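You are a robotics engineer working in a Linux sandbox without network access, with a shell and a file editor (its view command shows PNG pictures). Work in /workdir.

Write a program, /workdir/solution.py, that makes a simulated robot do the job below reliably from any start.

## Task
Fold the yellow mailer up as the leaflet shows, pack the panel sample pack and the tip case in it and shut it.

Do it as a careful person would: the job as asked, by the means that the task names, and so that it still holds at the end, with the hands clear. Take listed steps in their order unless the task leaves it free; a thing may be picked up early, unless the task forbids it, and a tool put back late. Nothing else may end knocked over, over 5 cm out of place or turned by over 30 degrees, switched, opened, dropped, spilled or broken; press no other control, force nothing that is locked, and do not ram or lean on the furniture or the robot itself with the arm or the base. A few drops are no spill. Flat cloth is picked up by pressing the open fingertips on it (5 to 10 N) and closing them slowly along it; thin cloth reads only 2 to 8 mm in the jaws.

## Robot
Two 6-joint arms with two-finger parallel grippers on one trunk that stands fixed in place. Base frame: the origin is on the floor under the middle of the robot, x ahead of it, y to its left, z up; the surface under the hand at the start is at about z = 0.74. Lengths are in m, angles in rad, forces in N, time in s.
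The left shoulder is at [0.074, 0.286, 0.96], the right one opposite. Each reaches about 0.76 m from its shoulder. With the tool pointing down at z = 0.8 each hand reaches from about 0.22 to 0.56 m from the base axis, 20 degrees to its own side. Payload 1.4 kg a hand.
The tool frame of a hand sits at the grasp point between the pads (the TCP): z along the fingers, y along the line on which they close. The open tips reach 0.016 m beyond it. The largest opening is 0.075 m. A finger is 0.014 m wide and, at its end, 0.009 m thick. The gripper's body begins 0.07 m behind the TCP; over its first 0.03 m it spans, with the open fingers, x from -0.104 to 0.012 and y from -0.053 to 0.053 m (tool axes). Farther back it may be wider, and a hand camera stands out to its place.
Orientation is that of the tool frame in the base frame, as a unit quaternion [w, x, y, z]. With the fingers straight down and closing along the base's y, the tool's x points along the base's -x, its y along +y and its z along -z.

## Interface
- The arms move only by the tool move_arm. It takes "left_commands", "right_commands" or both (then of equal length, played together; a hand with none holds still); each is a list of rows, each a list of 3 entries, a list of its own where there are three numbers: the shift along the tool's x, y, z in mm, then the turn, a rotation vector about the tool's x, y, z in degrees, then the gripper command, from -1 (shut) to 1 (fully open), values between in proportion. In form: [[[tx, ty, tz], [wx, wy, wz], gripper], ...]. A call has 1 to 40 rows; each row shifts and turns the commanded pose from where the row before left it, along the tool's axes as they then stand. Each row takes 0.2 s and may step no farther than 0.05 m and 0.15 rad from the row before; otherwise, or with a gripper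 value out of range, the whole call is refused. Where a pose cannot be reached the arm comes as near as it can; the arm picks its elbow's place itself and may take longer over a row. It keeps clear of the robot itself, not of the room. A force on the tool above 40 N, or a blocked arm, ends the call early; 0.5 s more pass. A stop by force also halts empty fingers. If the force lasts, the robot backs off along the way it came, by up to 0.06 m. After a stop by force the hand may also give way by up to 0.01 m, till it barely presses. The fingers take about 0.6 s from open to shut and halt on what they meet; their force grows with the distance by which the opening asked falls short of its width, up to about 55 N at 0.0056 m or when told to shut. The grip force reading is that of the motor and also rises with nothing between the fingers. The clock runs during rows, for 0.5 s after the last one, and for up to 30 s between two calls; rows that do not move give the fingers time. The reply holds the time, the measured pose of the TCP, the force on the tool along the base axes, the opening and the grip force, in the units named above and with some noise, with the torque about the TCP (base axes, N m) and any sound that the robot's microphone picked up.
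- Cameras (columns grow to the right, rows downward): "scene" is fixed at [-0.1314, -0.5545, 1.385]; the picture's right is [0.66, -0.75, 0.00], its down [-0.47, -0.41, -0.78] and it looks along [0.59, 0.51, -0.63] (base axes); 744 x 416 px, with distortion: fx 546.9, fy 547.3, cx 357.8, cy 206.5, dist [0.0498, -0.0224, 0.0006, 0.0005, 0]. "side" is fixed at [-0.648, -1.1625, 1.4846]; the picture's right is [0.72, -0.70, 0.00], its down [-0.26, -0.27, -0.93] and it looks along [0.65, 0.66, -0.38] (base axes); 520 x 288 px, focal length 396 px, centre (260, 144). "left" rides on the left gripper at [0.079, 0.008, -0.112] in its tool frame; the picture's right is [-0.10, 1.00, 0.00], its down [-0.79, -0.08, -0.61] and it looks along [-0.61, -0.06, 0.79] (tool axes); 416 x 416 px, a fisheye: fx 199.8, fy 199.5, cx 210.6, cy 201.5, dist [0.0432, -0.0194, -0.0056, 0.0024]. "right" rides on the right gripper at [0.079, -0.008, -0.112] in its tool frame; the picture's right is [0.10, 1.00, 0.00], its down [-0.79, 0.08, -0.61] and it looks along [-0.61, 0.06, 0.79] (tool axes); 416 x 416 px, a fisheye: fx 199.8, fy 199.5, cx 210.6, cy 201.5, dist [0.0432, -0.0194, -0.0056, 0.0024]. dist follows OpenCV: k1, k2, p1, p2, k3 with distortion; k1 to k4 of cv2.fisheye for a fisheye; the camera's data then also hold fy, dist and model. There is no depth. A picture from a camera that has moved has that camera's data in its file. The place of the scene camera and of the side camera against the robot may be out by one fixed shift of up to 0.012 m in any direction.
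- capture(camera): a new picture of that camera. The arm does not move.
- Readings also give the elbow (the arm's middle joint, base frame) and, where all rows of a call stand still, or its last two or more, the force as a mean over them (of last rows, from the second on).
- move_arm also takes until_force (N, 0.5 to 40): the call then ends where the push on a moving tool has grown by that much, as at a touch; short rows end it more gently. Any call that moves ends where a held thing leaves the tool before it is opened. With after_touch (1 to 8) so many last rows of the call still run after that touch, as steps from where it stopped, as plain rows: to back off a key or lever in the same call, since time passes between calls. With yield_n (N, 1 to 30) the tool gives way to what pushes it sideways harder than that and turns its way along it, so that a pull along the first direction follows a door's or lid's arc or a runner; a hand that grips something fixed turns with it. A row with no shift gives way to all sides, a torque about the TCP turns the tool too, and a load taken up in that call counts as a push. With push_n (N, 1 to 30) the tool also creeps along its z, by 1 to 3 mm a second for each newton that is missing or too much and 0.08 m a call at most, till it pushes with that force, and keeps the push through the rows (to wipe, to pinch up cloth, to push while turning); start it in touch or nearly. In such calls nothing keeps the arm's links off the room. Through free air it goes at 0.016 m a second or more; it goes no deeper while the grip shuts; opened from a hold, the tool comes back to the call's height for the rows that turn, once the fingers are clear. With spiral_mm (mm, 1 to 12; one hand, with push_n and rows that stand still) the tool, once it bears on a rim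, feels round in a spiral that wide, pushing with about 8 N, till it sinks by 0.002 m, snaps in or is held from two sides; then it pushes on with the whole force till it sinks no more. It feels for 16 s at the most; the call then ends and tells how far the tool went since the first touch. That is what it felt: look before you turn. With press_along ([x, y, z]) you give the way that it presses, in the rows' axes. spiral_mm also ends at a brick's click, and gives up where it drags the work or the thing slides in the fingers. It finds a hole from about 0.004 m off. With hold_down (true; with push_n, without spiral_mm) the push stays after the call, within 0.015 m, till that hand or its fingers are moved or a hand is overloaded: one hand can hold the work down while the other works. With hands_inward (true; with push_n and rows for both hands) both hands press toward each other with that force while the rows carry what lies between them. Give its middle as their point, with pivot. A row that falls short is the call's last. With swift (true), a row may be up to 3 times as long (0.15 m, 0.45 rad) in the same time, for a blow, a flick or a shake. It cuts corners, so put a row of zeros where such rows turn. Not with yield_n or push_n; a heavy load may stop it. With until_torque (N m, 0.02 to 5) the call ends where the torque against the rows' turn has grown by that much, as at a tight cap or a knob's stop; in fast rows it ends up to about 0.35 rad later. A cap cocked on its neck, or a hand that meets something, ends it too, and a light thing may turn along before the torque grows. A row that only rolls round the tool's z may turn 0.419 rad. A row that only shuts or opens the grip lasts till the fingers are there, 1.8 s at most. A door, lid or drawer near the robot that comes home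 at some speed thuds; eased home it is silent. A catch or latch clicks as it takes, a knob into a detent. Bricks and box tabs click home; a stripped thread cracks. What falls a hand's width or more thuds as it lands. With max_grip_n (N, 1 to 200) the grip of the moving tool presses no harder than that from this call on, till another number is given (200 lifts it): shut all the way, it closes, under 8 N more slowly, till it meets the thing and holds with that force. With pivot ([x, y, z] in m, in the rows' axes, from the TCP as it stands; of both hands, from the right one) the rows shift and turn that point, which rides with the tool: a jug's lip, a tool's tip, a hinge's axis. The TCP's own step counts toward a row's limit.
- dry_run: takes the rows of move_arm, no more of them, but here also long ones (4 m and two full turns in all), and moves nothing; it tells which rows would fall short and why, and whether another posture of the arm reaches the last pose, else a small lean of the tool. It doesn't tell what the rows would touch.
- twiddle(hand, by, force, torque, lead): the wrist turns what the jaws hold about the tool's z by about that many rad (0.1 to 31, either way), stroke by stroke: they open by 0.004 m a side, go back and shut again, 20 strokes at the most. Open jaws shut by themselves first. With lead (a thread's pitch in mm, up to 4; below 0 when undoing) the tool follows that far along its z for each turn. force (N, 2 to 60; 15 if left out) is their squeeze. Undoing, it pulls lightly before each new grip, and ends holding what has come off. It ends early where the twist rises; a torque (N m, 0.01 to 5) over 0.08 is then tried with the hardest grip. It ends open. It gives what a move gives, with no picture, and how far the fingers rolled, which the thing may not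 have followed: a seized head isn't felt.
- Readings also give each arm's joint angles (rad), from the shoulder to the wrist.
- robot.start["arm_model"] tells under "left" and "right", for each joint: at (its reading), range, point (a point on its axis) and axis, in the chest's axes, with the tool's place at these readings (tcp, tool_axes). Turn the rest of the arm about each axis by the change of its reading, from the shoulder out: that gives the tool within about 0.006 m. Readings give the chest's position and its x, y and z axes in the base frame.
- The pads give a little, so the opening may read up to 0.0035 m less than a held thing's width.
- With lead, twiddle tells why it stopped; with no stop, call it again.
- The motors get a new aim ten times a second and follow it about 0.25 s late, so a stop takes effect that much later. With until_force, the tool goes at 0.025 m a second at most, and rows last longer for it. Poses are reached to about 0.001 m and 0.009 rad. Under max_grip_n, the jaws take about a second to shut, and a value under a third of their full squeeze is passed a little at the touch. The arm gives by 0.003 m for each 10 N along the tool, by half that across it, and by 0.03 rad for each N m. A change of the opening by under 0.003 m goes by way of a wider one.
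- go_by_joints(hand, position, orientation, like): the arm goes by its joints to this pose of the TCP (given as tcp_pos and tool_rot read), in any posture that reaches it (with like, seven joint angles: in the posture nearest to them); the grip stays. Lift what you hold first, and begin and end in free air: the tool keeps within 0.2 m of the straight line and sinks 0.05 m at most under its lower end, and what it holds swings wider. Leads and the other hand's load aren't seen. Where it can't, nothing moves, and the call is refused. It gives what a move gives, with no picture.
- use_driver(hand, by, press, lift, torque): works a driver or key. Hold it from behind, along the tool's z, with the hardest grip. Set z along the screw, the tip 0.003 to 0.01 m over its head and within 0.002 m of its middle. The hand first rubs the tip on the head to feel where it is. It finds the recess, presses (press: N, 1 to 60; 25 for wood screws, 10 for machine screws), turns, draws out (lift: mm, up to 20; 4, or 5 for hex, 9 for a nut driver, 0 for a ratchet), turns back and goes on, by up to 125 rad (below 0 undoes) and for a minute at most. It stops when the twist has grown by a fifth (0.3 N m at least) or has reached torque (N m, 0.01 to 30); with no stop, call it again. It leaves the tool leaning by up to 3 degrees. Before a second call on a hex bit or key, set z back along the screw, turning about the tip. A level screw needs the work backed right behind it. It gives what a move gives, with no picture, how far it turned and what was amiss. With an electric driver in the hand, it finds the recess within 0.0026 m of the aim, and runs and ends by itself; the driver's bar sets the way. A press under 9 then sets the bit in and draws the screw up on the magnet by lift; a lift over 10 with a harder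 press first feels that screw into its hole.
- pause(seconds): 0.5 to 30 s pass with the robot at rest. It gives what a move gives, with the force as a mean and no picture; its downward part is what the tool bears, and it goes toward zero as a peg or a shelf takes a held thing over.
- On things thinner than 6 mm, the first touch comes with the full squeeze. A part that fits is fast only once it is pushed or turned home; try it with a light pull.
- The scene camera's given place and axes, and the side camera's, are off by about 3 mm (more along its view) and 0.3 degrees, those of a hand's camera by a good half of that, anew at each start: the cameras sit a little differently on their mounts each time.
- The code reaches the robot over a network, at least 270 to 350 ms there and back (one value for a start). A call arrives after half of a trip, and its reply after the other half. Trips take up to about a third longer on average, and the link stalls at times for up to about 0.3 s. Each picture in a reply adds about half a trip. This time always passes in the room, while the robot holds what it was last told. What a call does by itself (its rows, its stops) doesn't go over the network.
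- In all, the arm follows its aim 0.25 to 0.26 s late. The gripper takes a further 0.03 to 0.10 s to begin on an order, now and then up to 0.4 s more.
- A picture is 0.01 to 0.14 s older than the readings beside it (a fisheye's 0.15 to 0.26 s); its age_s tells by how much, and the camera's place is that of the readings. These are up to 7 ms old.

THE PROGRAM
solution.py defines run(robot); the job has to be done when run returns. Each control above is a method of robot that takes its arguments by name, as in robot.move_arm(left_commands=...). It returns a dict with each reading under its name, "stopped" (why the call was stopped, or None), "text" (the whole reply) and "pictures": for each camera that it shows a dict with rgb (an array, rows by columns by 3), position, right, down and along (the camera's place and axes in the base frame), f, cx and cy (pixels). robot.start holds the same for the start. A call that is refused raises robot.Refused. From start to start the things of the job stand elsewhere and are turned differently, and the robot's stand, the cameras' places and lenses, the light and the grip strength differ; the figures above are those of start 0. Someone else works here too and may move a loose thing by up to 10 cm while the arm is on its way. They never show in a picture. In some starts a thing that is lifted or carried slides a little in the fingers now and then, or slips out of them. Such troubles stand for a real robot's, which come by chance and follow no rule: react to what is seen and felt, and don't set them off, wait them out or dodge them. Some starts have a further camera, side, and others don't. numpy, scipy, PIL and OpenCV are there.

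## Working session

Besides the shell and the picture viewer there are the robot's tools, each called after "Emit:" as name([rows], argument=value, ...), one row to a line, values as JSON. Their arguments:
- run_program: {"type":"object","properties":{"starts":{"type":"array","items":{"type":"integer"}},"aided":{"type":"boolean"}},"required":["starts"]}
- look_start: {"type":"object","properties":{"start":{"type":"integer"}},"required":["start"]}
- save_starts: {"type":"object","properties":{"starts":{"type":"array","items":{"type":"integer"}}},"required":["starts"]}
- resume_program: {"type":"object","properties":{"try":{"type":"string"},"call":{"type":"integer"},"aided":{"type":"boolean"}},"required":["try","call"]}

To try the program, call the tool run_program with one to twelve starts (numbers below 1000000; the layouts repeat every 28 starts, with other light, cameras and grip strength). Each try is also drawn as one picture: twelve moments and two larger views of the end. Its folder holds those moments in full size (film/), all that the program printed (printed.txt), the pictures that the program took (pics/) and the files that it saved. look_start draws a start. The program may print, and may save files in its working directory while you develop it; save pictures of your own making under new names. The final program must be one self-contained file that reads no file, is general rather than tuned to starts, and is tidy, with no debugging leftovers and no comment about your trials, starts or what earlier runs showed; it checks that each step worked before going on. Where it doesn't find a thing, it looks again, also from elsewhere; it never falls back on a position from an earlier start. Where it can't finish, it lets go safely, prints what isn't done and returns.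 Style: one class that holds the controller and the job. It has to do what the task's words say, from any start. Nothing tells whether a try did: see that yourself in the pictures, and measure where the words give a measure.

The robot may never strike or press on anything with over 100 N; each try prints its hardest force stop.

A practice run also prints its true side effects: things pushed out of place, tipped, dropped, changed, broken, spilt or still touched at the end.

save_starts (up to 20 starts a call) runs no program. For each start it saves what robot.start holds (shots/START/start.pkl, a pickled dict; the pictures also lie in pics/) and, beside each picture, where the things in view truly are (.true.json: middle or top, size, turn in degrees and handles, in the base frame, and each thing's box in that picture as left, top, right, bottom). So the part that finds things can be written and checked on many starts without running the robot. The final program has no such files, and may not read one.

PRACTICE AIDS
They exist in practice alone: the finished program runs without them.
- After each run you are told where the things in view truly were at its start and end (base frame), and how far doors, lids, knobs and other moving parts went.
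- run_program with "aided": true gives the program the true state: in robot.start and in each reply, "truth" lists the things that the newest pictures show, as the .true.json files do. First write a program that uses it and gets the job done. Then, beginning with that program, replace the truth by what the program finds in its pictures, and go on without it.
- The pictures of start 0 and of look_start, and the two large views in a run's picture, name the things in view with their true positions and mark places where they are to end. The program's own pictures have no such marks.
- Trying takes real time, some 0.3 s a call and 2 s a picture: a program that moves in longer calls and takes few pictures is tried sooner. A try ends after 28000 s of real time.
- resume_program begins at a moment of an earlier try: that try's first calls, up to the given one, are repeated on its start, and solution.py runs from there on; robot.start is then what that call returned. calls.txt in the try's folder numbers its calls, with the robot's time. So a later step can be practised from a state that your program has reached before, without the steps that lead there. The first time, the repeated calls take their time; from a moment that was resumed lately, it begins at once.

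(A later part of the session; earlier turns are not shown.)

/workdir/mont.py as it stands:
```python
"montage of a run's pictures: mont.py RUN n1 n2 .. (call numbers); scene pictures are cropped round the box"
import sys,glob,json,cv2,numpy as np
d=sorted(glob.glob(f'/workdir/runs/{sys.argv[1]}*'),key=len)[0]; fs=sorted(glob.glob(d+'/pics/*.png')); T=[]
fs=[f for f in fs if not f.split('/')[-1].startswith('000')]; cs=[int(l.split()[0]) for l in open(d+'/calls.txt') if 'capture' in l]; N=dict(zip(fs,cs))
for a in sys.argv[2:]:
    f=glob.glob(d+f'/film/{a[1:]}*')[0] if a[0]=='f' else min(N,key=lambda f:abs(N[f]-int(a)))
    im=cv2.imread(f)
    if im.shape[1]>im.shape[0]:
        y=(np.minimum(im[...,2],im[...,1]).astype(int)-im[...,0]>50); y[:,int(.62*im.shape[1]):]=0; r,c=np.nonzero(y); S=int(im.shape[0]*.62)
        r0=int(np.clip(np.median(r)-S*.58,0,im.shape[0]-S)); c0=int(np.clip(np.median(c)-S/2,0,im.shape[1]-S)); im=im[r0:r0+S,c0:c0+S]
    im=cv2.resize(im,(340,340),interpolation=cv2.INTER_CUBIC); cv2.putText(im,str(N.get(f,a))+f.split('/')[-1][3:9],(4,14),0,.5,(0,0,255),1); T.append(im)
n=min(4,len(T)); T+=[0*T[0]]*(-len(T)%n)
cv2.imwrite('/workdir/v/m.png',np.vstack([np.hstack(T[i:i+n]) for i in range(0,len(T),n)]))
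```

```bash
cd /workdir; cat src/f_zfold.py; sed -n 1,40p src/z_tail.py
```

```text
    # ------------------------------------------------------------------ folding

    def touching(self, name, angles, flat, facing, lean, gap=0.0):
        """Pose of a hand whose shut fingers touch a panel's outer face, with their tip over a point of the flat blank."""
        panel = self.posed(angles)[INDEX[name]]
        pose = tool(apply(panel, (*flat, 0)), facing, lean)
        up, wide, thick = lattice(np.linspace(0, 1, 43), np.linspace(0, 1, 7), (-1, 1)).reshape(-1, 3).T
        fingers = np.c_[-7 - 78 * up + (14 + 83 * up) * wide, thick * (9 + 14 * up), TIP - 84 * up]
        points = apply(inverse(panel) @ pose, fingers)
        family = np.flatnonzero(RIDES[:, INDEX[name]])
        pose[:3, 3] -= panel[:3, 2] * (gap + points[np.isin(self.panel_at(points), family), 2].max())
        return self.box() @ pose

    def levers(self, boxes, rolls=(30, 45)):
        """The ways to lever the front wall up (hand, place along it, facing, roll), and the room of each for each box pose."""
        ways = [(side, x, facing, roll) for side in HAND for x in (-62, -35, 35, 62) for facing in (0, 180) for roll in rolls]
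        return ways, np.array([np.min([self.item_room(apply(boxes, (x, -120, 0))) - 12]
                                      + [self.ease(side, boxes @ tool((x, y, z), facing, (0, lean)))
                                         for y, z, lean in ((-83, 50, 0), (-83, 2, -2), (-65, 22, roll))], 0) for side, x, facing, roll in ways])

    def raise_front(self):
        """Get the front wall off the table, far enough to take hold of it. A way that gains little is less liked the next time."""
        ways, rooms = self.levers(self.box(), (30, 45) if self.angle("back") < 30 else [30])
        if rooms.max() < 4:
            return self.shove()
        merits = [min(room, 12) + way[3] / 3 - abs(way[1]) / 15 - 4 * self.tried[way[:3]] - 100 * (room < 4) for room, way in zip(rooms, ways)]
        way, before = ways[np.argmax(merits)], self.angle("front")
        self.tried[way[:3]] += 1
        self.lever_front(*way)
        self.tried[way[:3]] -= self.angle("front") > before + 5

    def lever_front(self, side, x, facing, roll):
        """Pin the floor with one finger, catch the front wall's edge with the other and roll the hand."""
        out, up = 58.4 * polar(self.angle("front"))
        opening, outer = out + (1 if up < 4 else 5), 1 if facing == 0 else -1
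        pose = lambda gap, z: self.at((x, -54 - out - gap, z), facing, (0, -2), outer * opening / 2)
        self.park(-side)
        self.approach(side, pose(4, 50 + up), opening)
        near = pose(opening - out + .6, 8)
        self.move(side, near)
        self.settle(side, near)
        force = self.touch_down(side, 24 if up < 4 else 15)
        self.stay(side, 7, 0, push_n=force, max_grip_n=6)
        self.note("shut", side, outer * opening / 2)
        pivot = frame(place=(0, -outer * (self.width(side) / 2 + 9), TIP))
        rolled = lambda angle: pivot @ frame(turn((np.radians(-outer * angle), 0, 0))) @ inverse(pivot)
        pace, most = ((5, 17), (2.5, 12), (1.5, 9))[min(self.tried["stiff"], 2)]
        force = np.clip(force + 27 - self.strain(side), 9, most)
        try:
            self.play(side, [(self.command[side] @ rolled(angle), 0) for angle in np.arange(pace, roll + 1, pace)], push_n=force,
                      max_grip_n=min(force, 12 if up < 15 else 7), press_along=(self.downward(side) @ rolled(roll / 3)[:3, :3]).tolist())
            self.wait(1.5)
        except Mishap:
            self.tried["stiff"] += 1
        self.note("roll", side, outer * self.width(side) / 2)
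        start, width, (_, back, lift) = self.command[side], self.width(side), (inverse(self.box()) @ self.true_pose(side))[:3, :3]
        self.play(side, [(start @ frame(place=lift * (8 + 6 * k) + back * min(4 + 4 * k, 10)), min(75, width + 4 * k)) for k in range(6)], max_grip_n=200)
        self.rise(side, 75)
        self.note("lifted", side)
        self.watch(side, {"front": (.5 * (self.angle("front") + roll), 12)}, 7)

    def crease_back(self):
        """One hand pins the back wall while the other, which holds the front wall, shuts the blank like a book."""
        def swung(angle, lean, radius):
            out, up = radius * polar(angle)
            return self.box() @ frame(turn((-np.radians(lean), 0, 0)), (0, 54 - out, up)) @ frame(place=(0, 54, 0)) @ hold

        def swing(start, end, **options):
            goals = [swung(*goal) for goal in np.linspace(start, end, int(np.abs(np.subtract(end, start)).max() / 8) + 2)[1:]]
            self.move(side, *goals, step=8, **options)
            self.note("swing%d" % end[0], side)

        def reached():
            """Where the floor's front crease has got to: how far behind the back one, and how high."""
            return apply(inverse(self.box()) @ self.true_pose(side) @ inverse(hold), (0, -54, 0))[1:] - (54, 0)

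        if self.angle("front") < 31:
            return self.raise_front()
        side = self.better_side("book")
        self.bring("book", side, side)
        self.take(side, "front")
        self.pin(-side, (60, 100), (38, 14), 18)
        self.rebase(side)
        hold, pressing = inverse(self.box()) @ self.true_pose(side), lambda: dict(push_n=9, press_along=self.downward(side))
        try:
            swing((0, 0, 108), (106, 12, 106), slack=30)
            led = 106
            while reached()[0] < 8 and led < 125:
                swing((led, 12, 106), (led + 6, 12, 106), slack=30)
                led += 6
        except Mishap:
            led = np.degrees(np.arctan2(reached()[1], -reached()[0]))
            swing((led, 0, 108), (4, 0, 108), slack=45)
            self.let_go(-side, {"back": (.4 * led, 10)})
            raise
        self.push(side, 3, 7, hold_down=True)
        self.rebase(-side)
        self.move(-side, self.true_pose(-side) @ frame(place=(0, 0, -30)), self.at((-side * 115, 114, 85), 90 + 90 * side, (-side * 34, 4)),
                  self.at((-side * 150, 115, 130), 90 + 90 * side, (-side * 30, -8)))
        del self.holding[-side]
        self.park(-side)
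        self.note("left", side)
        swing((led, 12, 106), (128, 12, 106), **pressing())
        self.rebase(side)
        for led in (134, 140, 144, 148, 152, 156):
            if reached()[1] > 64:
                swing((led - 1, 12, 108), (led, 12, 108))
        self.wait(6)
        self.move(side, swung(120, 6, 118))
        self.rebase(side)
        swing((120, 6, 118), (92, -32, 112))
        self.push(side, 5, 8)
        swing((92, -32, 108), (55, -22, 108), **pressing())
        self.rebase(side)
        swing((55, -22, 108), (30, -10, 108))
        swing((30, -10, 108), (6, 0, 108))
        self.placed(side, hold, {"back": (68, 8), "front": (82, 6)})
        if self.angle("back") > 45:
            self.bring("front", side, side)
            if self.holding.get(side, ("",))[0] == "front":
                upright = self.grip_poses(*self.holding[side])[-1]
                leans = [lean for lean in range(0, 33, 4) if self.ease(side, self.box() @ leaning(-lean) @ upright) > 0]
                self.turn_front(side, *[90 + max(leans, default=0)] * 2, 88)
            self.let_go(side, {"back": (68, 8)})

    def crease_front(self):
        """Bend the front wall far over, so that it springs back no farther than upright."""
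        against = lambda angle, y=-99, gap=0: self.touching("front", {"front": angle}, (side * 55, y), 90 - 90 * side, (side * 30, 0), gap)
        if self.angle("front") < 32:
            return self.raise_front()
        side = self.better_side("book")
        self.bring("front", side)
        self.park(side)
        self.pin(-side, (62, 22), (30, -8), 25)
        self.approach(side, raised(against(self.angle("front"), -112, 8), 60), 0)
        start = self.angle("front")
        self.move(side, against(start, -112, 8))
        self.move(side, against(start + 10, -108), *[against(angle, np.interp(angle, (55, 90), (-108, -99)))
                                                     for angle in (70, 90, 110, 125, 140, 155, 170) if angle > start + 15], step=6)
        self.push(side, 8, 6)
        self.note("over", side)
        self.wait(10)
        self.tried["front crease"] += 1
        self.rebase(side)
        self.move(side, against(120), against(90), against(60, -108, 5), raised(against(60, -108, 5), 60))
        self.watch(side, {"front": (85, 8), "front ear+": (-12, 6), "front ear-": (-12, 6)})
        self.let_go(-side)

    def fold_ear(self, side, wall):
        """While the other hand holds the front wall, bend an ear so far in that it springs back to a right angle."""
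        if self.holding.get(-side, ("",))[0] != "upright front" or self.fitness("ears", side, self.state[BOX][None])[0] < 0:
            self.bring("ears", side, -side)
        self.take(-side, "upright front")
        if wall == "front":
            return self.push_ear(side, wall, 158, 0, ((45, 110, 150), (-12, 0, 14)), 4)
        if self.angle("back ear" + END[side]) < 30:
            self.push_ear(side, wall, 75, -90, ((45, 75), (-15, -22)), .5)
        self.push_ear(side, wall, 158, 0, ((45, 100), (-20, -20)), 4)

    def push_ear(self, side, wall, most, facing, leans, dwell):
        """With shut fingertips, push an ear round to an angle and come away again."""
        ear, start = wall + " ear" + END[side], self.angle(wall)

        def against(angle, gap=0):
            leaning, height = start, 20
            if wall == "back":
                leaning, height = np.interp(angle, (0, 25, 60, 100), (start, 84, 84, start + 2)), np.interp(angle, (45, 90), (28, 18))
            flat = (side * 123, (54 + height) * (1 if wall == "back" else -1))
            return self.touching(ear, {ear: angle, wall: start if gap > 6 else leaning}, flat, 90 + side * (facing - 90),
                                 (side * 43, np.interp(angle, *leans)), gap)

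        beside = lambda angle: frame(place=self.box()[:3, 0] * side * 40) @ against(angle, 10)
        self.approach(side, raised(beside(self.angle(ear)), 70), 0, ear)
        first, rest = self.angle(ear), .58 * most - 2
        self.move(side, beside(first), against(first, 8))
        self.move(side, *[against(angle) for angle in np.arange(most, first + 5, -15)[::-1]], step=6)
        self.note(ear, side)
        self.wait(dwell)
        self.move(side, *[against(angle, 3) for angle in np.arange(most - 20, rest, -20)], against(rest, 7), step=8)
        self.move(side, frame(place=self.box()[:3, 0] * side * 25) @ against(rest, 7))
        self.rise(side, 110)
        self.watch(side, {ear: (rest, 10), wall: (start, 5)})

    def rolled(self, side):
        return self.angle("outer" + END[side]) > 70 and self.angle("top" + END[side]) + self.angle("inner" + END[side]) > 165

    def roll_jaws(self, side, x, z, lean, opening, finger=-1):
        """A hand at a side flap, with the end of the inner (-1) or outer (1) finger's pad at that place."""
        return self.at((side * x, -8, z + 3), -90, (side * lean, -33), -finger * side * opening / 2), opening

    def roll_side(self, side):
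        """Raise a side flap, bend it over the ears, pinch it together and press its tabs into their slots."""
        jaws, names = partial(self.roll_jaws, side), [part + END[side] for part in ("outer", "top", "inner")]
        self.bring("roll", side, -side)
        self.park(side)
        self.take(-side, "wall" if -side in self.locked else "ear")
        self.clicks, curl = 0, self.angle(names[1]) + self.angle(names[2])
        if self.rolled(side):
            self.approach(side, jaws(89, 85, 0, 36, 1)[0], 36, *names)
        else:
            (self.raise_curled if curl > 80 else self.raise_flap)(side)
            self.move(side, jaws(90, 50, 35, 34, 1), jaws(89, 44, 20, 42, 1), step=4)
            self.note("over", side, -side * self.width(side) / 2)
            self.move(side, jaws(89, 36, 6, 38, 1), step=4)
        for _ in range(4):
            self.pinch_side(side)
            if self.rolled(side):
                self.seat_side(side)
            if side in self.locked or not self.rolled(side):
                return
            self.move(side, jaws(89, 85, 0, 36, 1))
            self.move(side, jaws(89, 36, 0, 36, 1))

    def raise_flap(self, side):
        """Tip the box to get the fingers under a side flap's edge, raise the flap and bend its upper part inward."""
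        def under(angle, deep, gap=0.0):
            x, z = (88.2, 0) + 122.8 * polar(angle) - deep * polar(50) + (9 + deep / 6) * polar(-40)
            return jaws(x + gap, z + 2, 40, 0)

        jaws, outer = partial(self.roll_jaws, side), self.angle("outer" + END[side])
        start = max(outer, 20)
        if start > 55 or self.angle("top" + END[side]) + self.angle("inner" + END[side]) > 40:
            self.approach(side, raised(jaws(150, 86, 38, 44)[0], 30), 44)
            self.press_down(-side, 6)
            self.move(side, jaws(150, 86, 38, 44))
        else:
            self.approach(side, raised(under(start, 30, 30)[0], 80), 0)
            self.rebase(-side)
            hold, edge = raised(self.true_pose(-side), 6), self.box() @ frame(place=(-side * 88.2, 0, 0))
            self.move(-side, hold, edge @ frame(turn((0, np.radians(-side * 11 * (outer < 18)), 0))) @ inverse(edge) @ hold)
            self.move(side, under(start, 30, 30), under(start, 30))
            self.move(-side, hold)
            self.press_down(-side, 6)
            self.move(side, *[under(*goal) for goal in ((30, 27), (40, 24), (48, 22), (57, 20)) if goal[0] > start], jaws(139, 85, 40, 0), step=6)
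            self.note("raised", side)
        self.move(side, jaws(121, 86, 40, 20 + self.opening[side] / 2), jaws(104, 84, 36, 48), jaws(92, 82, 32, 60), step=6)
        self.note("upright", side, side * self.width(side) / 2)
        self.move(side, jaws(76, 79, 35, 58), jaws(64, 73, 35, 48), step=4)

    def raise_curled(self, side):
        """Bring a side flap that has come unrolled upright again, with the outer finger under its curl."""
        def behind(angle, opening, gap=0.0):
            x, z = (88.2, 1.4) + 61 * polar(angle) - min(4 + angle / 5, 12) * polar(55) + (9 if opening == 0 else 0) * polar(-35)
            return self.roll_jaws(side, x + gap, max(z, 5), 35, opening, 1)

        start = min(self.angle("outer" + END[side]), 85)
        opening = 72 * (start > 35)
        self.approach(side, raised(behind(start, opening, 15)[0], 75), opening)
        self.press_down(-side, 6)
        self.move(side, behind(start, opening, 15))
        self.move(side, *[behind(angle, opening) for angle in np.linspace(start, 90, 6)], step=5)
        self.note("curled", side)
        if not opening:
            self.wait(4)
            self.move(side, behind(70, 0), behind(45, 0, 5), behind(35, 0, 15))
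            self.rise(side, 100)
            raise Mishap("the side flap had come down")

    def pinch_side(self, side):
        """Pinch a rolled side wall together, and draw it downward while letting go."""
        jaws = partial(self.roll_jaws, side)
        self.move(side, jaws(89, 22, 0, 34, 1), jaws(89, 14, 0, 32, 1), step=3)
        self.rebase(side)
        self.move(side, jaws(89.5, 13, 0, 20, 1), jaws(89.5, 13, 0, 10, 1), step=1.5, max_grip_n=200)
        self.stay(side, 8, 0)
        self.note("pinched", side)
        self.move(side, *[(jaws(89.5, z, 0, 10, 1)[0], opening) for z, opening in ((6, 0), (5, 5), (-1, 10), (8, 14))], step=1)
        self.move(side, jaws(89.5, 13, 0, 28, 1), step=1.5)
        self.rise(side, 85)
        self.watch(side, {"outer" + END[side]: (90, 3), "top" + END[side]: (78, 8), "inner" + END[side]: (102, 8)}, 5)

    def seat_side(self, side):
        """Press on a rolled side wall; it is locked once its tabs have clicked into the slots."""
        above = lambda z: self.at((side * 82.5, -8, z), -90, (0, -33))
        self.move(side, (above(85), 0), above(71))
        self.settle(side, above(71))
        self.touch_down(side, 18)
        self.note("seated", side)
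        self.rise(side, 85)
        if self.clicks:
            self.locked.add(side)
            for name in ("front", "back", "front ear" + END[side], "back ear" + END[side]):
                self.expect(name, 90, 2)
        top, spread = (88, 3) if self.clicks else (74, 8)
        self.watch(side, {"outer" + END[side]: (90, 2), "top" + END[side]: (top, spread), "inner" + END[side]: (180 - top, spread)})

    def fold_wing(self, side):
        """Push a wing round with one finger of the open hand, then pinch it against the lid."""
        lean = 66 if self.angle("tuck") > 30 else 55

        def front_pad(out, inward, opening=48):
            return self.at_lid(side, out, 44, inward - opening / 2, lean), opening

        self.bring("wing" if lean < 60 else "last wing", side, -side)
        self.take(-side, "wall")
        self.let_go(side)
        self.approach(side, raised(front_pad(115, -32)[0], 60), 48)
        self.move(side, front_pad(115, -30), front_pad(112, -22))
        self.move(side, front_pad(112, 26), front_pad(98, 36), front_pad(77, 35), step=6)
        self.note("wing90", side)
        self.move(side, front_pad(64, 28), front_pad(54, 21), step=6)
        self.move(side, front_pad(54, 10, 14), front_pad(54, 4, 1.5), step=3)
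        self.wait(1)
        self.note("pinched", side)
        rest = (96, 8) if self.width(side) > 3.3 else (50, 20)
        self.move(side, front_pad(54, 12, 20), step=3)
        self.rebase(side)
        self.move(side, front_pad(57, 24, 42), front_pad(65, 34, 52), front_pad(85, 38, 56), front_pad(112, 38, 56), step=6)
        self.rise(side, 150)
        self.watch(side, {"wing" + END[side]: rest, "lid": (self.angle("lid"), 4)})

    def fold_tuck(self, side=1):
        """While the other hand holds the lid, bend the tuck flap forward as far as the folded wing lets it go."""
        against = lambda angle, reach=256, gap=0: self.touching("tuck", {"tuck": angle}, (0, reach), -90,
                                                                (side * 15, np.interp(angle, (0, 60, 112), (-8, -5, -22))), gap)
        beside = lambda pose: frame(place=self.box()[:3, 0] * side * 120) @ pose
        self.bring("tuck", side)
        self.take(-side, "lid")
        self.let_go(side)
        self.approach(side, beside(against(0, 250, 10)), 0)
        self.move(side, beside(against(0, 250, 10)), against(0, 250, 10))
        self.lead[side], held = np.zeros(3), inverse(self.true_pose(-side))
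        given = lambda: self.true_pose(-side) @ held
        for angle, kept in ((22, 1), (42, 1), (60, .8), (78, .55), (95, .3), (107, .3)):
            self.lead[side][:2] *= kept
            missed = self.follow(side, against(angle), 4, 45, given)
            self.note("t%d miss%.0f lead%s" % (angle, missed, (self.box()[:3, :3].T @ self.lead[side]).round()), side)
            if missed > 14:
                break
        self.wait(3)
        lid = given() @ self.box() @ self.panel_frames(self.state)[INDEX["lid"]]
        _, ahead, inward = apply(inverse(lid) @ self.true_pose(side), [(x, y, TIP) for x in (-7, 7) for y in (-9, 9)]).T
        rest = .56 * min(np.degrees(np.arctan2(inward, ahead - 217.6)).max(), angle + 8) - 2
        self.note("reached %.0f" % ((rest + 2) / .56))
        self.move(side, *[against(back, 256, 3) for back in np.arange(angle - 20, rest, -20)], against(rest - 10, 256, 10), step=8)
        self.move(side, beside(against(rest - 10, 256, 10)))
        self.box_may_have_moved(6, 4)
        self.let_go(-side, {"tuck": (rest, 6)})
        self.watch(side, {"tuck": (rest, 7), "lid": (self.angle("lid"), 3)})

    def lid_slope(self):
        return 180 - self.angle("back") - self.angle("lid")

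    def lid_jaws(self, side, place, pitch, opening):
        """Jaws across the lid's front edge, with the rear finger at a place."""
        tilted = frame(turn((np.radians(pitch), 0, 0)), place)
        return self.box() @ tilted @ tool((0, -opening / 2, 3), 90 - 90 * side, (side * 25, 0)), opening

    def shut_lid(self, side=1):
        """Astride the lid's front edge, one finger swings the lid down while the other keeps the tuck pushed in."""
        def spots(slope, tuck, ahead, behind):
            back = np.interp(slope, (88, 95), (87.5, 85))
            frames = self.posed({"back": back, "lid": 180 - back - slope, "tuck": tuck})
            return apply(frames[INDEX["tuck"]], (0, 217.6 + ahead, 0)), apply(frames[INDEX["lid"]], (0, 217.6 - behind, 0))

        def vee(slope, tuck, ahead, behind):
            front, rear = spots(slope, tuck, ahead, behind)
            return self.lid_jaws(side, rear, np.degrees(np.arctan2(rear[2] - front[2], rear[1] - front[1])), np.linalg.norm(front - rear))

        on_lid = lambda slope, opening: self.lid_jaws(side, spots(slope, 90, 0, 30)[1], 2, opening)
        over = lambda height: self.lid_jaws(side, spots(self.lid_slope(), 90, 0, 0)[1] + (0, 13, height), 0, 46)
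        self.bring("shut", side)
        self.park(-side)
        self.let_go(side)
        self.approach(side, frame(place=self.box()[:3, 0] * side * 110) @ over(45)[0], 46)
        slope = self.lid_slope()
        if slope > 70:
            self.move(side, over(45), over(25))
            self.settle(side, over(25)[0], 1.5)
            self.move(side, over(-7), step=4)
        else:
            astride, opening = vee(slope, self.angle("tuck"), 32, 24)
            self.move(side, over(45), (astride @ frame(place=(0, 0, -20)), opening))
            self.settle(side, astride @ frame(place=(0, 0, -20)), 1.5)
            self.move(side, astride, vee(slope, 90, 30, 22), vee(slope, 112, 30, 22), step=4)
        self.note("astride", side)
        self.move(side, *[vee(*spot) for spot in ((88, 100, 30, 9), (75, 106, 30, 13), (60, 110, 30, 18), (48, 112, 30, 22))
                          if spot[0] < slope + 5], step=4)
        self.note("e48", side)
        self.lead[side] = np.zeros(3)
        self.follow(side, vee(36, 116, 30, 24), 2, 12)
        self.note("e36", side)
        self.follow(side, vee(25, 114, 30, 24), 3, 12)
        self.note("e25", side)
        self.move(side, vee(16, 102, 16, 30), step=3)
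        self.note("e16", side)
        self.move(side, on_lid(12, 48), on_lid(10, 62), on_lid(3, 62), step=4)
        self.touch_down(side, 14)
        self.note("pressed", side)
        self.rise(side, 130)
        self.watch(side, {"back": (84, 2), "lid": (85, 10), "tuck": (95, 10)}, 6, 4)
        self.overlook(side)

    # ------------------------------------------------------------------ the job

    def explore(self):
        """Find everything and learn the arms' errors, which counts only if the blank has lain still meanwhile."""
        shots, first = self.survey()
        shots += self.calibrate()
        side = first["side"]
        self.park(-side)
        self.travel(side, self.corrected(side, first["joints"], first["torques"], self.state))
        if self.apart(*(self.box(self.search(shot, 130, 40)[0]) for shot in (first, self.snap(side)))) > 12:
            raise Mishap("the mailer has moved")
        self.note_items(shots)
        self.map_table(shots)
        self.cov -= self.cov[:, BOX] @ np.linalg.solve(self.cov[BOX, BOX] + .1 * np.eye(4), self.cov[BOX])
        self.explored = True

    def recover(self, look=True):
        """After a mishap, get both hands clear and see how things stand."""
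        for side in sorted(HAND, key=lambda side: side in self.holding):
            if side not in self.holding and self.where(side)[2] < 215:
                self.holding[side] = "card" if self.opening[side] < self.width(side) - 1 else "pin", side
            for action in (self.let_go, self.draw_in, self.park):
                with contextlib.suppress(Mishap):
                    action(side)
        if self.explored and look:
            with contextlib.suppress(Mishap):
                self.overlook()

    def steps(self):
        """The job: what each step is called, whether it is done, and how to do it."""
        bent = lambda name, angle: lambda: self.angle(name) > angle
        yield "finding the mailer", lambda: self.explored, self.explore
        yield "raising the front wall", bent("front", 33), self.raise_front
        yield "freeing the blank", lambda: self.freed or self.depths().max() < 32, self.pull_out
        yield "folding the back wall", bent("back", 52), self.crease_back
        yield "folding the front wall", lambda: self.angle("front") > (66 if self.tried["front crease"] else 78), self.crease_front
        for side in (-1, 1):
            for wall in ("back", "front"):
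                yield f"folding the {HAND[side]} {wall} ear", bent(f"{wall} ear{END[side]}", 76), partial(self.fold_ear, side, wall)
```

```bash
cd /workdir; cat src/f_hold.py
```

```text
    # ------------------------------------------------------------------ holding and moving the box

    def note(self, *what):
        pass

    def look(self, side, touched=()):
        return self.match(self.snap(side), touched)

    def watch(self, side, angles=(), shift=3, yaw=2.5):
        """Look again after a touch that has left creases at about these angles: name -> (angle, spread)."""
        for name in self.loose_creases():
            self.loosen(FOLD + INDEX[name], 1.5 if self.angle(name) > 15 else .4)
        for name, (angle, spread) in dict(angles).items():
            self.expect(name, angle, spread)
        self.box_may_have_moved(shift, yaw)
        if self.look(side, list(angles)) > .16:
            raise Mishap("the mailer does not look as it should")

    def vantage(self, side, height, swings=(0,), lean=(0, 0), aside=0, over=None):
        """A pose in reach that is nearly over the box, or over a point of the table, and the room that it has."""
        middle = (apply(self.box(), (0, 40 if self.angle("back") < 30 else 0, 0)) if over is None else over) + UP * height
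        bearing = np.degrees(np.arctan2(*(self.arms[side]["points"][0] - middle)[1::-1]))
        shifts = lattice(np.arange(-100, 201, 20), np.arange(-100, 101, 20), 0).reshape(-1, 3)
        poses = np.vstack([planar(*middle, bearing) @ planar(*shifts.T, 0) @ tool((0, aside, 0), swing, lean) for swing in swings])
        rooms = np.minimum(self.ease(side, poses), self.hand_room(side, poses, 75) - 15)
        best = np.argmax(4 * np.minimum(rooms, 25) - np.tile(np.linalg.norm(shifts, axis=1), len(swings)))
        return poses[best], rooms[best]

    def view_of(self, spot, height):
        """The hand that can best look at a point of the table, and its pose."""
        views = [(side, *self.vantage(side, height, (0, 45, -45), over=spot)) for side in HAND]
        return max(views, key=lambda view: 4 * min(view[2], 10) - np.linalg.norm(view[1][:2, 3] - spot[:2]))[:2]

    def overlook(self, first=1):
        """With both hands free, see from high up how the box stands, and search the table for it if need be."""
        for side in HAND:
            self.let_go(side)
        for side, pose in [(first, None), (-first, None), *self.viewpoints()]:
            view, room = self.vantage(side, 215, (0, 45, -45)) if pose is None else (pose, 1)
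            if room < 0:
                continue
            self.park(-side)
            self.travel(side, view, 75)
            shot, known = self.snap(side), (self.state.copy(), self.cov.copy())
            if pose is not None:
                self.state = self.search(shot, 340, 180)[0]
            self.box_may_have_moved(5, 3)
            for name in self.loose_creases():
                self.loosen(FOLD + INDEX[name], 4 if self.angle(name) > 15 else 1)
            if self.match(shot, self.loose_creases()) < .08 and shot["card"][self.outline(shot, self.state)].sum() > 1500:
                return
            self.state, self.cov = known
        raise Mishap("the mailer is not in sight")

    def approach(self, side, pose, opening, *creases):
        """Go to a pose near the box, and make sure from there that the box, and these creases, still stand as they did."""
        before = self.box()
        self.travel(side, self.relaxed(side, pose), opening)
        self.watch(side, {name: (self.angle(name), 5) for name in creases}, 1.5, 1)
        if self.apart(before, self.box()) > 30:
            raise Mishap("the mailer has moved")

    def posed(self, angles):
        """The panels' frames with some creases at other angles."""
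        state = self.state.copy()
        for name, angle in angles.items():
            state[FOLD + INDEX[name]] = angle
        return self.panel_frames(state)

    def pin(self, side, place, lean, force):
        """Press the card onto the table with shut fingertips, and keep pressing."""
        self.let_go(side)
        pose = lambda height: self.at((side * place[0], place[1], height), 90 - 90 * side, (side * lean[0], lean[1]))
        self.approach(side, pose(70), 0)
        near = pose(CARD + 5 + np.hypot(*lean) / 7)
        self.move(side, near, step=15)
        self.settle(side, near)
        self.holding[side] = "pin", side
        self.press_down(side, force)
        self.note("pinned", side)

    def clasp(self, side, grip, thinnest=.9, thickest=7):
        """Shut the jaws, and check that they hold card."""
        self.stay(side, 4, 0, max_grip_n=200)
        self.holding[side] = grip
        self.note(grip[0], side)
        if not thinnest < self.width(side) < thickest:
            raise Mishap(f"the {HAND[side]} hand missed the {grip[0]}")

    def grip_poses(self, kind, end, outward=1):
        """Poses in the box frame by which a hand comes to hold one end of the box, with its camera outward (1) or inward (-1)."""
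        if kind == "wall":
            y, z, lean = (-15, 40, 47) if self.angle("tuck") > 30 else (-8, 35, 33)
            return [tool((85 * end, y, height), -90, (0, -lean)) for height in (85, z)]
        if kind == "upright front":
            start, last = (tool((38 * end, -54 - 24 / np.tan(np.radians(angle)), 24), 90 - 90 * end, (27 * end, angle - 90))
                           for angle in (np.clip(self.angle("front"), 70, 90), 84))
            return [start @ frame(place=(0, 0, -75)), start, last]
        upright = tool(((56 - 6 * outward) * end, -54, 20), 90 - 90 * end * outward, (8 * end * (outward > 0), 0))
        return [frame(place=(0, -27, z)) @ upright for z in (68, -12)] + [leaning(LOW * (kind == "low front")) @ upright]

    def grip_room(self, side, grip, boxes):
        """How well a grip can be taken with the box at each of the poses."""
        return np.min([self.ease(side, boxes @ pose) for pose in self.grip_poses(*grip)], 0)

    def take(self, side, kind, end=None, outward=1):
        """Have the hand hold the box, by one of its grips."""
        grip = kind, side if end is None else end, outward
        if self.holding.get(side) != grip:
            if kind not in ("ear", "lid") and self.grip_room(side, grip, self.box()) < -12:
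                raise Mishap(f"the {kind} is out of the {HAND[side]} hand's reach")
            self.let_go(side)
            if kind != "lid" or -side not in self.holding:
                self.park(-side)
            {"front": self.grip_front, "low front": self.grip_front, "upright front": self.grip_astride, "wall": self.grip_astride,
             "ear": self.grip_back_ear, "lid": self.grip_lid}[kind](side, grip)

    def let_go(self, side, angles=()):
        """Open the jaws and draw the hand clear of what it holds."""
        if self.holding.get(side, (None,))[0] in ITEMS and self.holds(side):
            self.rise(side, 110)
            self.travel(side, raised(self.holding[side][1], 50))
            return self.set_down(side, raised(self.holding[side][1], 1), 60, 16)
        kind = self.holding.pop(side, (None,))[0]
        if kind in ITEMS:
            self.items.pop(kind, None)
            self.last_seen[kind] = np.r_[self.true_pose(side)[:2, 3], self.state[BOX][2]]
            self.stay(side, 3, 75, max_grip_n=200)
        elif kind == "front":
            self.rebase(side)
            pose, out = self.true_pose(side), -self.box()[:3, 1]
            self.move(side, (pose, 12), (frame(place=out * 6) @ pose, 40), (frame(place=out * 22) @ pose, 72), step=6, slack=30)
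            angles = {"front": (48, 11), **dict(angles)}
        elif kind not in (None, "pin"):
            self.stay(side, 3, 34)
        if kind:
            self.rebase(side)
            clear = self.true_pose(side) @ frame(place=(0, 0, -50 if kind in ("lid", "wall") else -62))
            above = self.relaxed(side, raised(clear, {"lid": 60, "wall": 30}.get(kind, 20)))
            self.move(side, *[clear] * (kind != "wall"), above, step=15, slack=30)
            self.watch(side, angles)

    def grip_front(self, side, grip):
        """Take the half raised front wall from above; it comes into line with the jaws as they close and rise with its edge."""
        def astride(angle, slack):
            cos, sin = polar(angle)
            depth = min(58.4 * (polar(start)[1] + max(sin - polar(max(start, 58))[1], 0)) - 6, 40)
            span = (depth * cos + CARD) / sin
            shift = leaning(lean * (angle - start) / (90 - start)) @ frame(place=(0, span / 2 - 58.4 * cos, 58.4 * sin - depth - 20))
            return self.box() @ shift @ self.grip_poses("front", *grip[1:])[-1], min(span + slack, 75)

        start, lean = min(self.angle("front"), 85), LOW * (grip[0] == "low front")
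        self.approach(side, raised(astride(start, 24)[0], 80), astride(start, 24)[1], "front")
        start = min(self.angle("front"), 85)
        self.move(side, astride(start, 24))
        self.settle(side, astride(start, 24)[0], 2)
        self.move(side, astride(start, 10), astride(start, 2))
        self.move(side, *[astride(angle, -1) for angle in np.linspace(start, 90, 13)], astride(90, 0), astride(90, 0), max_grip_n=12)
        self.note("astride", side)
        self.stay(side, 2, 9)
        self.move(side, self.box() @ self.grip_poses(*grip)[-1], step=4)
        self.clasp(side, grip)
        self.watch(side, {"front": (90 - lean, 4)}, 6)

    def grip_astride(self, side, grip):
        """Take a finished side wall, or the creased front wall, from above."""
        self.approach(side, self.box() @ self.grip_poses(*grip)[0], 36)
        goals = [self.box() @ pose for pose in self.grip_poses(*grip)]
        self.move(side, *goals)
        self.settle(side, goals[-1], 1.2)
        if grip[0] == "wall":
            return self.clasp(side, grip, 4, 14)
        self.clasp(side, grip)
        self.watch(side, {"front": (84, 3)})

    def grip_back_ear(self, side, grip):
        """Take a back ear, bring the back wall upright by it and press the box down."""
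        def astride(angle):
            ear = self.posed({"back": angle, "back ear" + END[side]: 90})[INDEX["back ear" + END[side]]]
            return self.at(apply(ear, (side * 117, 84, CARD / 2)), -90, (0, 47 - angle))

        self.approach(side, raised(astride(self.angle("back")) @ frame(place=(0, 0, -50)), 30), 32)
        start = self.angle("back")
        self.move(side, astride(start) @ frame(place=(0, 0, -50)), astride(start))
        self.settle(side, astride(start), 1.5)
        self.clasp(side, grip)
        self.move(side, *[raised(astride(angle), 2) for angle in np.linspace(start, 85, 3)], step=6)
        self.press_down(side, 6)
        self.watch(side, {"back": (87, 3), "back ear" + END[side]: (90, 2)})
        self.trim_back(side)

    def trim_back(self, side):
        """Have the back wall a little short of upright, where a side flap can pass the lid and go in."""
        for _ in range(3):
            self.note("trim", side)
            if 85 < self.angle("back") < 89.3:
                return
            hinge = self.box() @ frame(place=(0, 54, 0))
            self.rebase(side)
            turned = hinge @ frame(turn((np.radians(86.5 - self.angle("back")), 0, 0))) @ inverse(hinge)
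            self.move(side, raised(turned @ self.true_pose(side), 3))
            self.press_down(side, 6)
            self.watch(side, {"back": (87, 2.5)})

    def at_lid(self, side, out, up, inward, lean):
        """Pose of a hand that comes from the side, with its jaws across the lid's plane."""
        lid = self.panel_frames(self.state)[INDEX["lid"]] @ frame(turn((-np.pi / 2, 0, 0)), (0, 113.1, CARD / 2))
        return self.box() @ lid @ tool((side * out, -inward, up), 90 - 90 * side, (side * lean, 0))

    def grip_lid(self, side, grip):
        """Take the upright lid from the side, over its flat wing."""
        self.approach(side, self.at_lid(side, 120, 125, 0, 62), 36)
        self.move(side, self.at_lid(side, 112, 110, 0, 62), self.at_lid(side, 100, 68, 0, 66), self.at_lid(side, 64, 50, 0, 66))
        self.settle(side, self.at_lid(side, 64, 50, 0, 66), 1.5)
        self.clasp(side, grip)

    def carry(self, side, way):
        """Slide the box, which the hand holds, through places (x, y, z, yaw). If it catches, it forces the jaws open."""
        self.park(-side)
        self.rebase(side)
        hold, places, width = inverse(self.box()) @ self.true_pose(side), np.vstack([self.state[BOX], *way]), self.width(side)
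        places[:, 3] = np.unwrap(places[:, 3], period=360)
        places[1:-1] = (places[:-2] + 2 * places[1:-1] + places[2:]) / 4
        goals = [raised(planar(*place), 4) @ hold for place in places] + [planar(*places[-1]) @ hold]
        for first in range(0, len(goals), 3):
            self.move(side, *goals[first:first + 3], step=12)
            if self.width(side) > width + 3:
                self.tried["blocked"] += 1
                self.move(side, *goals[first:first + 2][::-1], planar(*places[max(first - 1, 0)]) @ hold, step=12)
                self.placed(side, hold)
                raise Mishap("the mailer has caught on something")
        self.placed(side, hold)

    def placed(self, side, hold, angles=()):
        """Take the box's place from the hand that holds it, and check it in a picture."""
        self.set_box(self.true_pose(side) @ inverse(hold))
        self.watch(side, angles, 4)
        self.note("placed", side)
        if self.width(side) < .9:
            raise Mishap("the mailer has slipped out")

    def grips(self):
        """The ways in which the box can be moved as it is now: hand and grip."""
        held = [grip[0] for grip in self.holding.values()]
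        if self.locked:
            return [(side, ("wall", side, 1)) for side in self.locked if self.lid_slope() > 70]
        if self.angle("front") > 65 and "front" not in held:
            return [(side, ("upright front", side, 1)) for side in HAND]
        kind = "front" if "front" in held or self.beam_room(self.state[BOX][None])[0] > -2 else "low front"
        return [(side, (kind, end, outward)) for side in HAND for end in HAND for outward in (1, -1)]

    def bring(self, step, side, favourite=None, load=None):
        """Slide the box to where there is room for a step, if need be by one grip after another and with items put aside."""
        def judge(places):
            away = np.abs(wrap(places[:, 3] + 90))
            costs = 3000 + 10 * away
            if (away < 66).any():
                costs[away < 66] = self.fitness(step, side, places[away < 66], load)[1]
            return costs

        def uncovered(hand, grip, places):
            ease = self.ease(hand, planar(*places.T) @ self.grip_poses("front", *grip[1:])[-1])
            return 40 * np.maximum(12 - self.beam_room(places), 0) + 40 * np.maximum(6 - ease, 0)

        carried = 0
        for _ in range(9):
            if self.tried["search"] < 3:
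                self.tried["search"] += not self.find_items()
            cost = judge(self.state[BOX][None])[0]
            plans = [(cost + 25 - 50 * carried, 0, (), [])]
            usable = [(hand, grip) for hand, grip in self.grips() if self.holding.get(hand) == grip or self.grip_room(hand, grip, self.box()) > 0]
            for hand, grip in usable * int(cost > 30):
                price, way = self.route(hand, grip, partial(uncovered, hand, grip) if grip[0] == "low front" else judge)
                plans += [(price + 25 * (self.holding.get(hand) != grip) + 25 * (hand != favourite), hand, grip, way)] * bool(way)
            price, hand, grip, way = min(plans)
            if cost > 330 and self.grips() and (not usable or usable[0][1][0] == "low front" and price > 400):
                self.shove()
                continue
            free = way if step == "pack" else self.clear_way(step, side, way)
            if free is None:
                continue
            if not way:
                break
            self.take(hand, *grip)
            self.carry(hand, free)
            if grip[0] != "low front":
                carried += len(free) == len(way)
            elif len(free) == len(way):
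                self.holding[hand] = "front", *grip[1:]
                self.turn_front(hand, 90)
        self.note("room %s %.0f %s" % (step, self.fitness(step, side, self.state[BOX][None], load)[0][0], self.state[BOX].round()))

    def clear_way(self, step, side, way):
        """Put aside an item that lies in the box's way or in a step's, or else give that part of the way which is free."""
        card = self.footprint(1)
        for count in [len(way)] + [len(way) // share for share in (2, 4) if len(way) >= 2 * share]:
            needed = [apply(planar(*place), card) for place in way[2:count]]
            last = self.step_points(step, side, 1) if count == len(way) else card
            needed = np.vstack(needed + [apply(planar(*[self.state[BOX], *way][count]), last)])
            busy = self.distances(np.vstack([needed, apply(self.box(), card)]))
            blocking = [name for name in self.items if self.item_room(needed, *set(ITEMS) - {name}).min() < 5]
            awkward = [name for name in self.items if step == "book" and not self.moves[name] and name not in blocking
                       and self.best_grip(name, True, "mailer")[0] < 3 < self.best_grip(name, False)[0]]
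            if any(self.stage(name, busy) for name in blocking + awkward if self.moves[name] < 5):
                return None
            if not blocking:
                return way[:count]
        return way

    def depths(self):
        """How deep each point of the card lies under something that stands on the table."""
        return -self.mapped(self.clutter, apply(self.box(), self.footprint(1)))

    def pull_out(self):
        """Draw the blank from under something that stands on it. If it is wedged so that the thing comes along, put both back."""
        def bare_strip():
            side, pose = self.view_of(spot, 215)
            self.park(-side)
            self.let_go(side)
            self.travel(side, pose, 75)
            shot = self.snap(side)
            return self.lookup(self.bare_table(shot), self.project(shot, apply(inverse(self.camera(shot)), strip))).mean()

        def slide(places):
            hand, grip = max(self.grips(), key=lambda grip: self.grip_room(*grip, planar(*places.T)).min())
            self.take(hand, *grip)
            self.carry(hand, places[1:])

        if self.angle("front") < 31:
            return self.raise_front()
        flat, cells = apply(self.box(), self.footprint(1)), self.cells()
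        spot = flat[self.depths() > 10].mean(0)
        out = (self.state[BOX][:3] - spot) * (1, 1, 0)
        places = self.state[BOX] + np.outer((0, 15, 30, 45), (*out / np.linalg.norm(out), 0))
        strip = cells[(np.abs(self.clutter - 12) < 9) & (np.linalg.norm(cells - spot, axis=-1) < 260) & (self.distances(flat) > 20)
                      & ((cells - spot) @ out > -.5 * np.linalg.norm(out) * np.linalg.norm(cells - spot, axis=-1))
                      & ((cells - spot) @ out < .5 * np.linalg.norm(out) * np.linalg.norm(cells - spot, axis=-1))]
        before = bare_strip()
        slide(places)
        after = bare_strip()
        self.note("strip %d %.2f %.2f" % (len(strip), before, after))
        if after < .75 * before:
            slide(places[::-1])
            raise Impasse("the blank is wedged under something that must stay in its place")
        self.freed = True

    def turn_front(self, side, *angles):
        """Turn the front wall, which the hand holds, through some angles."""
        self.rebase(side)
        flat = leaning(self.angle("front")) @ inverse(self.box()) @ self.true_pose(side)
        stops = np.r_[self.angle("front"), angles]
        self.move(side, *[self.box() @ leaning(-angle) @ flat for angle in np.linspace(stops[:-1], stops[1:], 7).T.ravel()], step=4)
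        self.watch(side, {"front": (angles[-1], 4)}, 5)

    def shove(self):
        """Push the box toward a place where its front wall can be raised, or where it can be taken hold of."""
        def merit(boxes):
            places = np.c_[boxes[:, :3, 3], heading(boxes)]
            if self.angle("front") < 31:
                reach = self.levers(boxes, [30])[1].max(0)
            else:
                grips = [(hand, (grip[0].replace("low ", ""), *grip[1:])) for hand, grip in self.grips()]
                reach = np.minimum(np.max([self.grip_room(*grip, boxes) for grip in grips], 0), self.beam_room(places) + 10)
            return 4 * np.minimum(reach, 20) + 3 * np.minimum(self.least(self.room(self.cells()), places, self.footprint()), 5)

        for side in HAND:
            self.let_go(side)
        if self.locked:
            rim, middle, gyration, height = (self.edge_owner == 0) & ~self.edge_cut & (self.edge_normal[:, 1] < -.5), 10, 60, 15
        else:
            lying = self.folded(self.panel_frames(self.state), self.edge_owner, self.edge_point)[:, 2] < 5
            rim, middle, gyration, height = lying & self.edge_cut & (self.panel_at(self.edge_point + 25 * self.edge_normal) < 0), 55, 120, 0
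        side = self.nudge(self.box(), self.edge_point[rim][::2], self.edge_normal[rim][::2], (0, middle, CARD / 2), gyration, merit, height)
        self.box_may_have_moved(25, 8)
        self.overlook(side)

    def nudge(self, pose, points, normals, middle, gyration, merit, height=0, item=None):
        """Push the box or an item along the table, at that point of its rim which brings it nearest to a pose of high merit."""
        def clear(above, start, end):
            way = np.array(steps_to(above, start, 15) + steps_to(start, end, 15))
            return self.hand_room(side, start, 0) > 3 and (not item or self.hand_room(side, way, 0, item).min() > 6)

        goals = pose @ planar(*lattice(np.arange(-120, 121, 20), np.arange(-120, 121, 20), 0, np.arange(-45, 46, 15)).reshape(-1, 4).T)
        pushes, arms = -50 * normals, points - middle
        spins = np.cross(arms, pushes)[:, 2] / (gyration ** 2 + (arms ** 2).sum(1))
        ends = pose @ planar(*(points + pushes).T, np.degrees(spins)) @ planar(*(-points).T, 0)
        marks = [(gyration, 0, 0), (-gyration, 0, 0)]
        far = np.linalg.norm(apply(ends, marks)[:, None] - apply(goals, marks), axis=-1).mean(-1)
        values, plans = (merit(goals) - far).max(1) + merit(ends) / 10, []
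        points, ways = apply(pose, points * (1, 1, 0)), -normals @ pose[:3, :3].T
        for side in HAND:
            strokes, costs = [], []
            for point, way, value in zip(points, ways, values):
                bearing = np.degrees(np.arctan2(*(self.arms[side]["points"][0] - point)[1::-1]))
                shifts = np.array([frame(place=way * along + UP * up) for along, up in ((-20 - height, 60), (-20 - height, 7), (46, 7))])
                for lean in [size * way[:2] for size in (7, 18, 36)[:2 + (height > 0)]] + [size * polar(bearing) for size in (25, 42) if height]:
                    strokes += [shifts @ tool(point, facing, lean) for facing in bearing + np.arange(-100, 101, 25)]
                    costs += [np.linalg.norm(lean) / 10 - value] * 9
            strokes = np.array(strokes)
            rooms = self.ease(side, strokes).min(1)
            costs = np.array(costs) - np.minimum(rooms, 15) / 3
            fit = (index for index in np.argsort(costs) if rooms[index] > 2 and clear(*strokes[index]))
            plans += [(costs[index], side, strokes[index]) for index in islice(fit, 1)]
        if not plans:
            raise Mishap("no place to push at is in reach")
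        _, side, (above, start, end) = min(plans)
        self.park(-side)
        self.travel(side, above, 0)
        self.move(side, start)
        self.settle(side, start)
        self.push(side, 7, 3)
        shift = frame(place=end[:3, 3] - start[:3, 3])
        self.play(side, [(blend(self.command[side], shift @ self.command[side], k / 14), 0) for k in range(1, 15)],
                  push_n=3, press_along=self.downward(side))
        self.note("nudged", side)
        self.rise(side, 60)
        return side
```

```bash
cd /workdir; grep capture runs/095_start57/calls.txt | awk '$2>1230 && $2<1560 {printf "%s(%d) ", $1,$2}'; echo; grep -v capture runs/095_start80/calls.txt | awk '$2>330 && $2<520 {printf "%s(%d,%s) ", $1,$2,substr($4,1,1)}'; echo;  grep capture runs/095_start80/calls.txt | awk '$2>330 && $2<520 {printf "%s(%d) ", $1,$2}'
```

```text
535(1265) 536(1266) 547(1295) 550(1309) 556(1319) 558(1326) 567(1346) 570(1358) 573(1362) 575(1367) 594(1402) 596(1408) 598(1415) 612(1441) 614(1449) 616(1456) 629(1481) 631(1489) 633(1495) 645(1519) 647(1527) 649(1533) 662(1559) 
126(331,m) 127(334,m) 128(340,m) 130(346,m) 132(349,m) 133(350,m) 134(352,m) 135(354,m) 136(355,m) 138(357,m) 139(363,m) 140(365,m) 141(367,m) 143(373,m) 144(377,m) 146(393,m) 148(396,m) 149(397,m) 150(399,m) 151(403,m) 152(405,m) 153(407,m) 154(409,m) 156(412,m) 157(413,m) 159(420,m) 160(423,m) 162(426,m) 164(429,m) 165(430,m) 166(432,m) 167(436,m) 168(438,m) 169(440,m) 170(446,m) 172(453,m) 174(455,m) 175(456,m) 176(458,m) 177(460,m) 178(461,m) 180(463,m) 181(467,m) 182(470,m) 183(472,m) 185(477,m) 186(481,m) 188(494,m) 190(498,m) 191(500,m) 192(501,m) 193(506,m) 194(508,m) 195(510,m) 196(516,m) 198(519,m) 
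129(340) 131(347) 137(356) 142(367) 145(377) 147(393) 155(410) 158(414) 161(423) 163(426) 171(447) 173(453) 179(461) 184(472) 187(481) 189(495) 197(516) 
```

```bash
cd /workdir; python3 mont.py 095_start57 536 547 556 558 567 570 573 575 594 596 612 614; cp v/m.png v/m57.png;  python3 mont.py 095_start80 147 155 158 161 163 171 173 179 184 187 189 197
```

```text
(no output)
```

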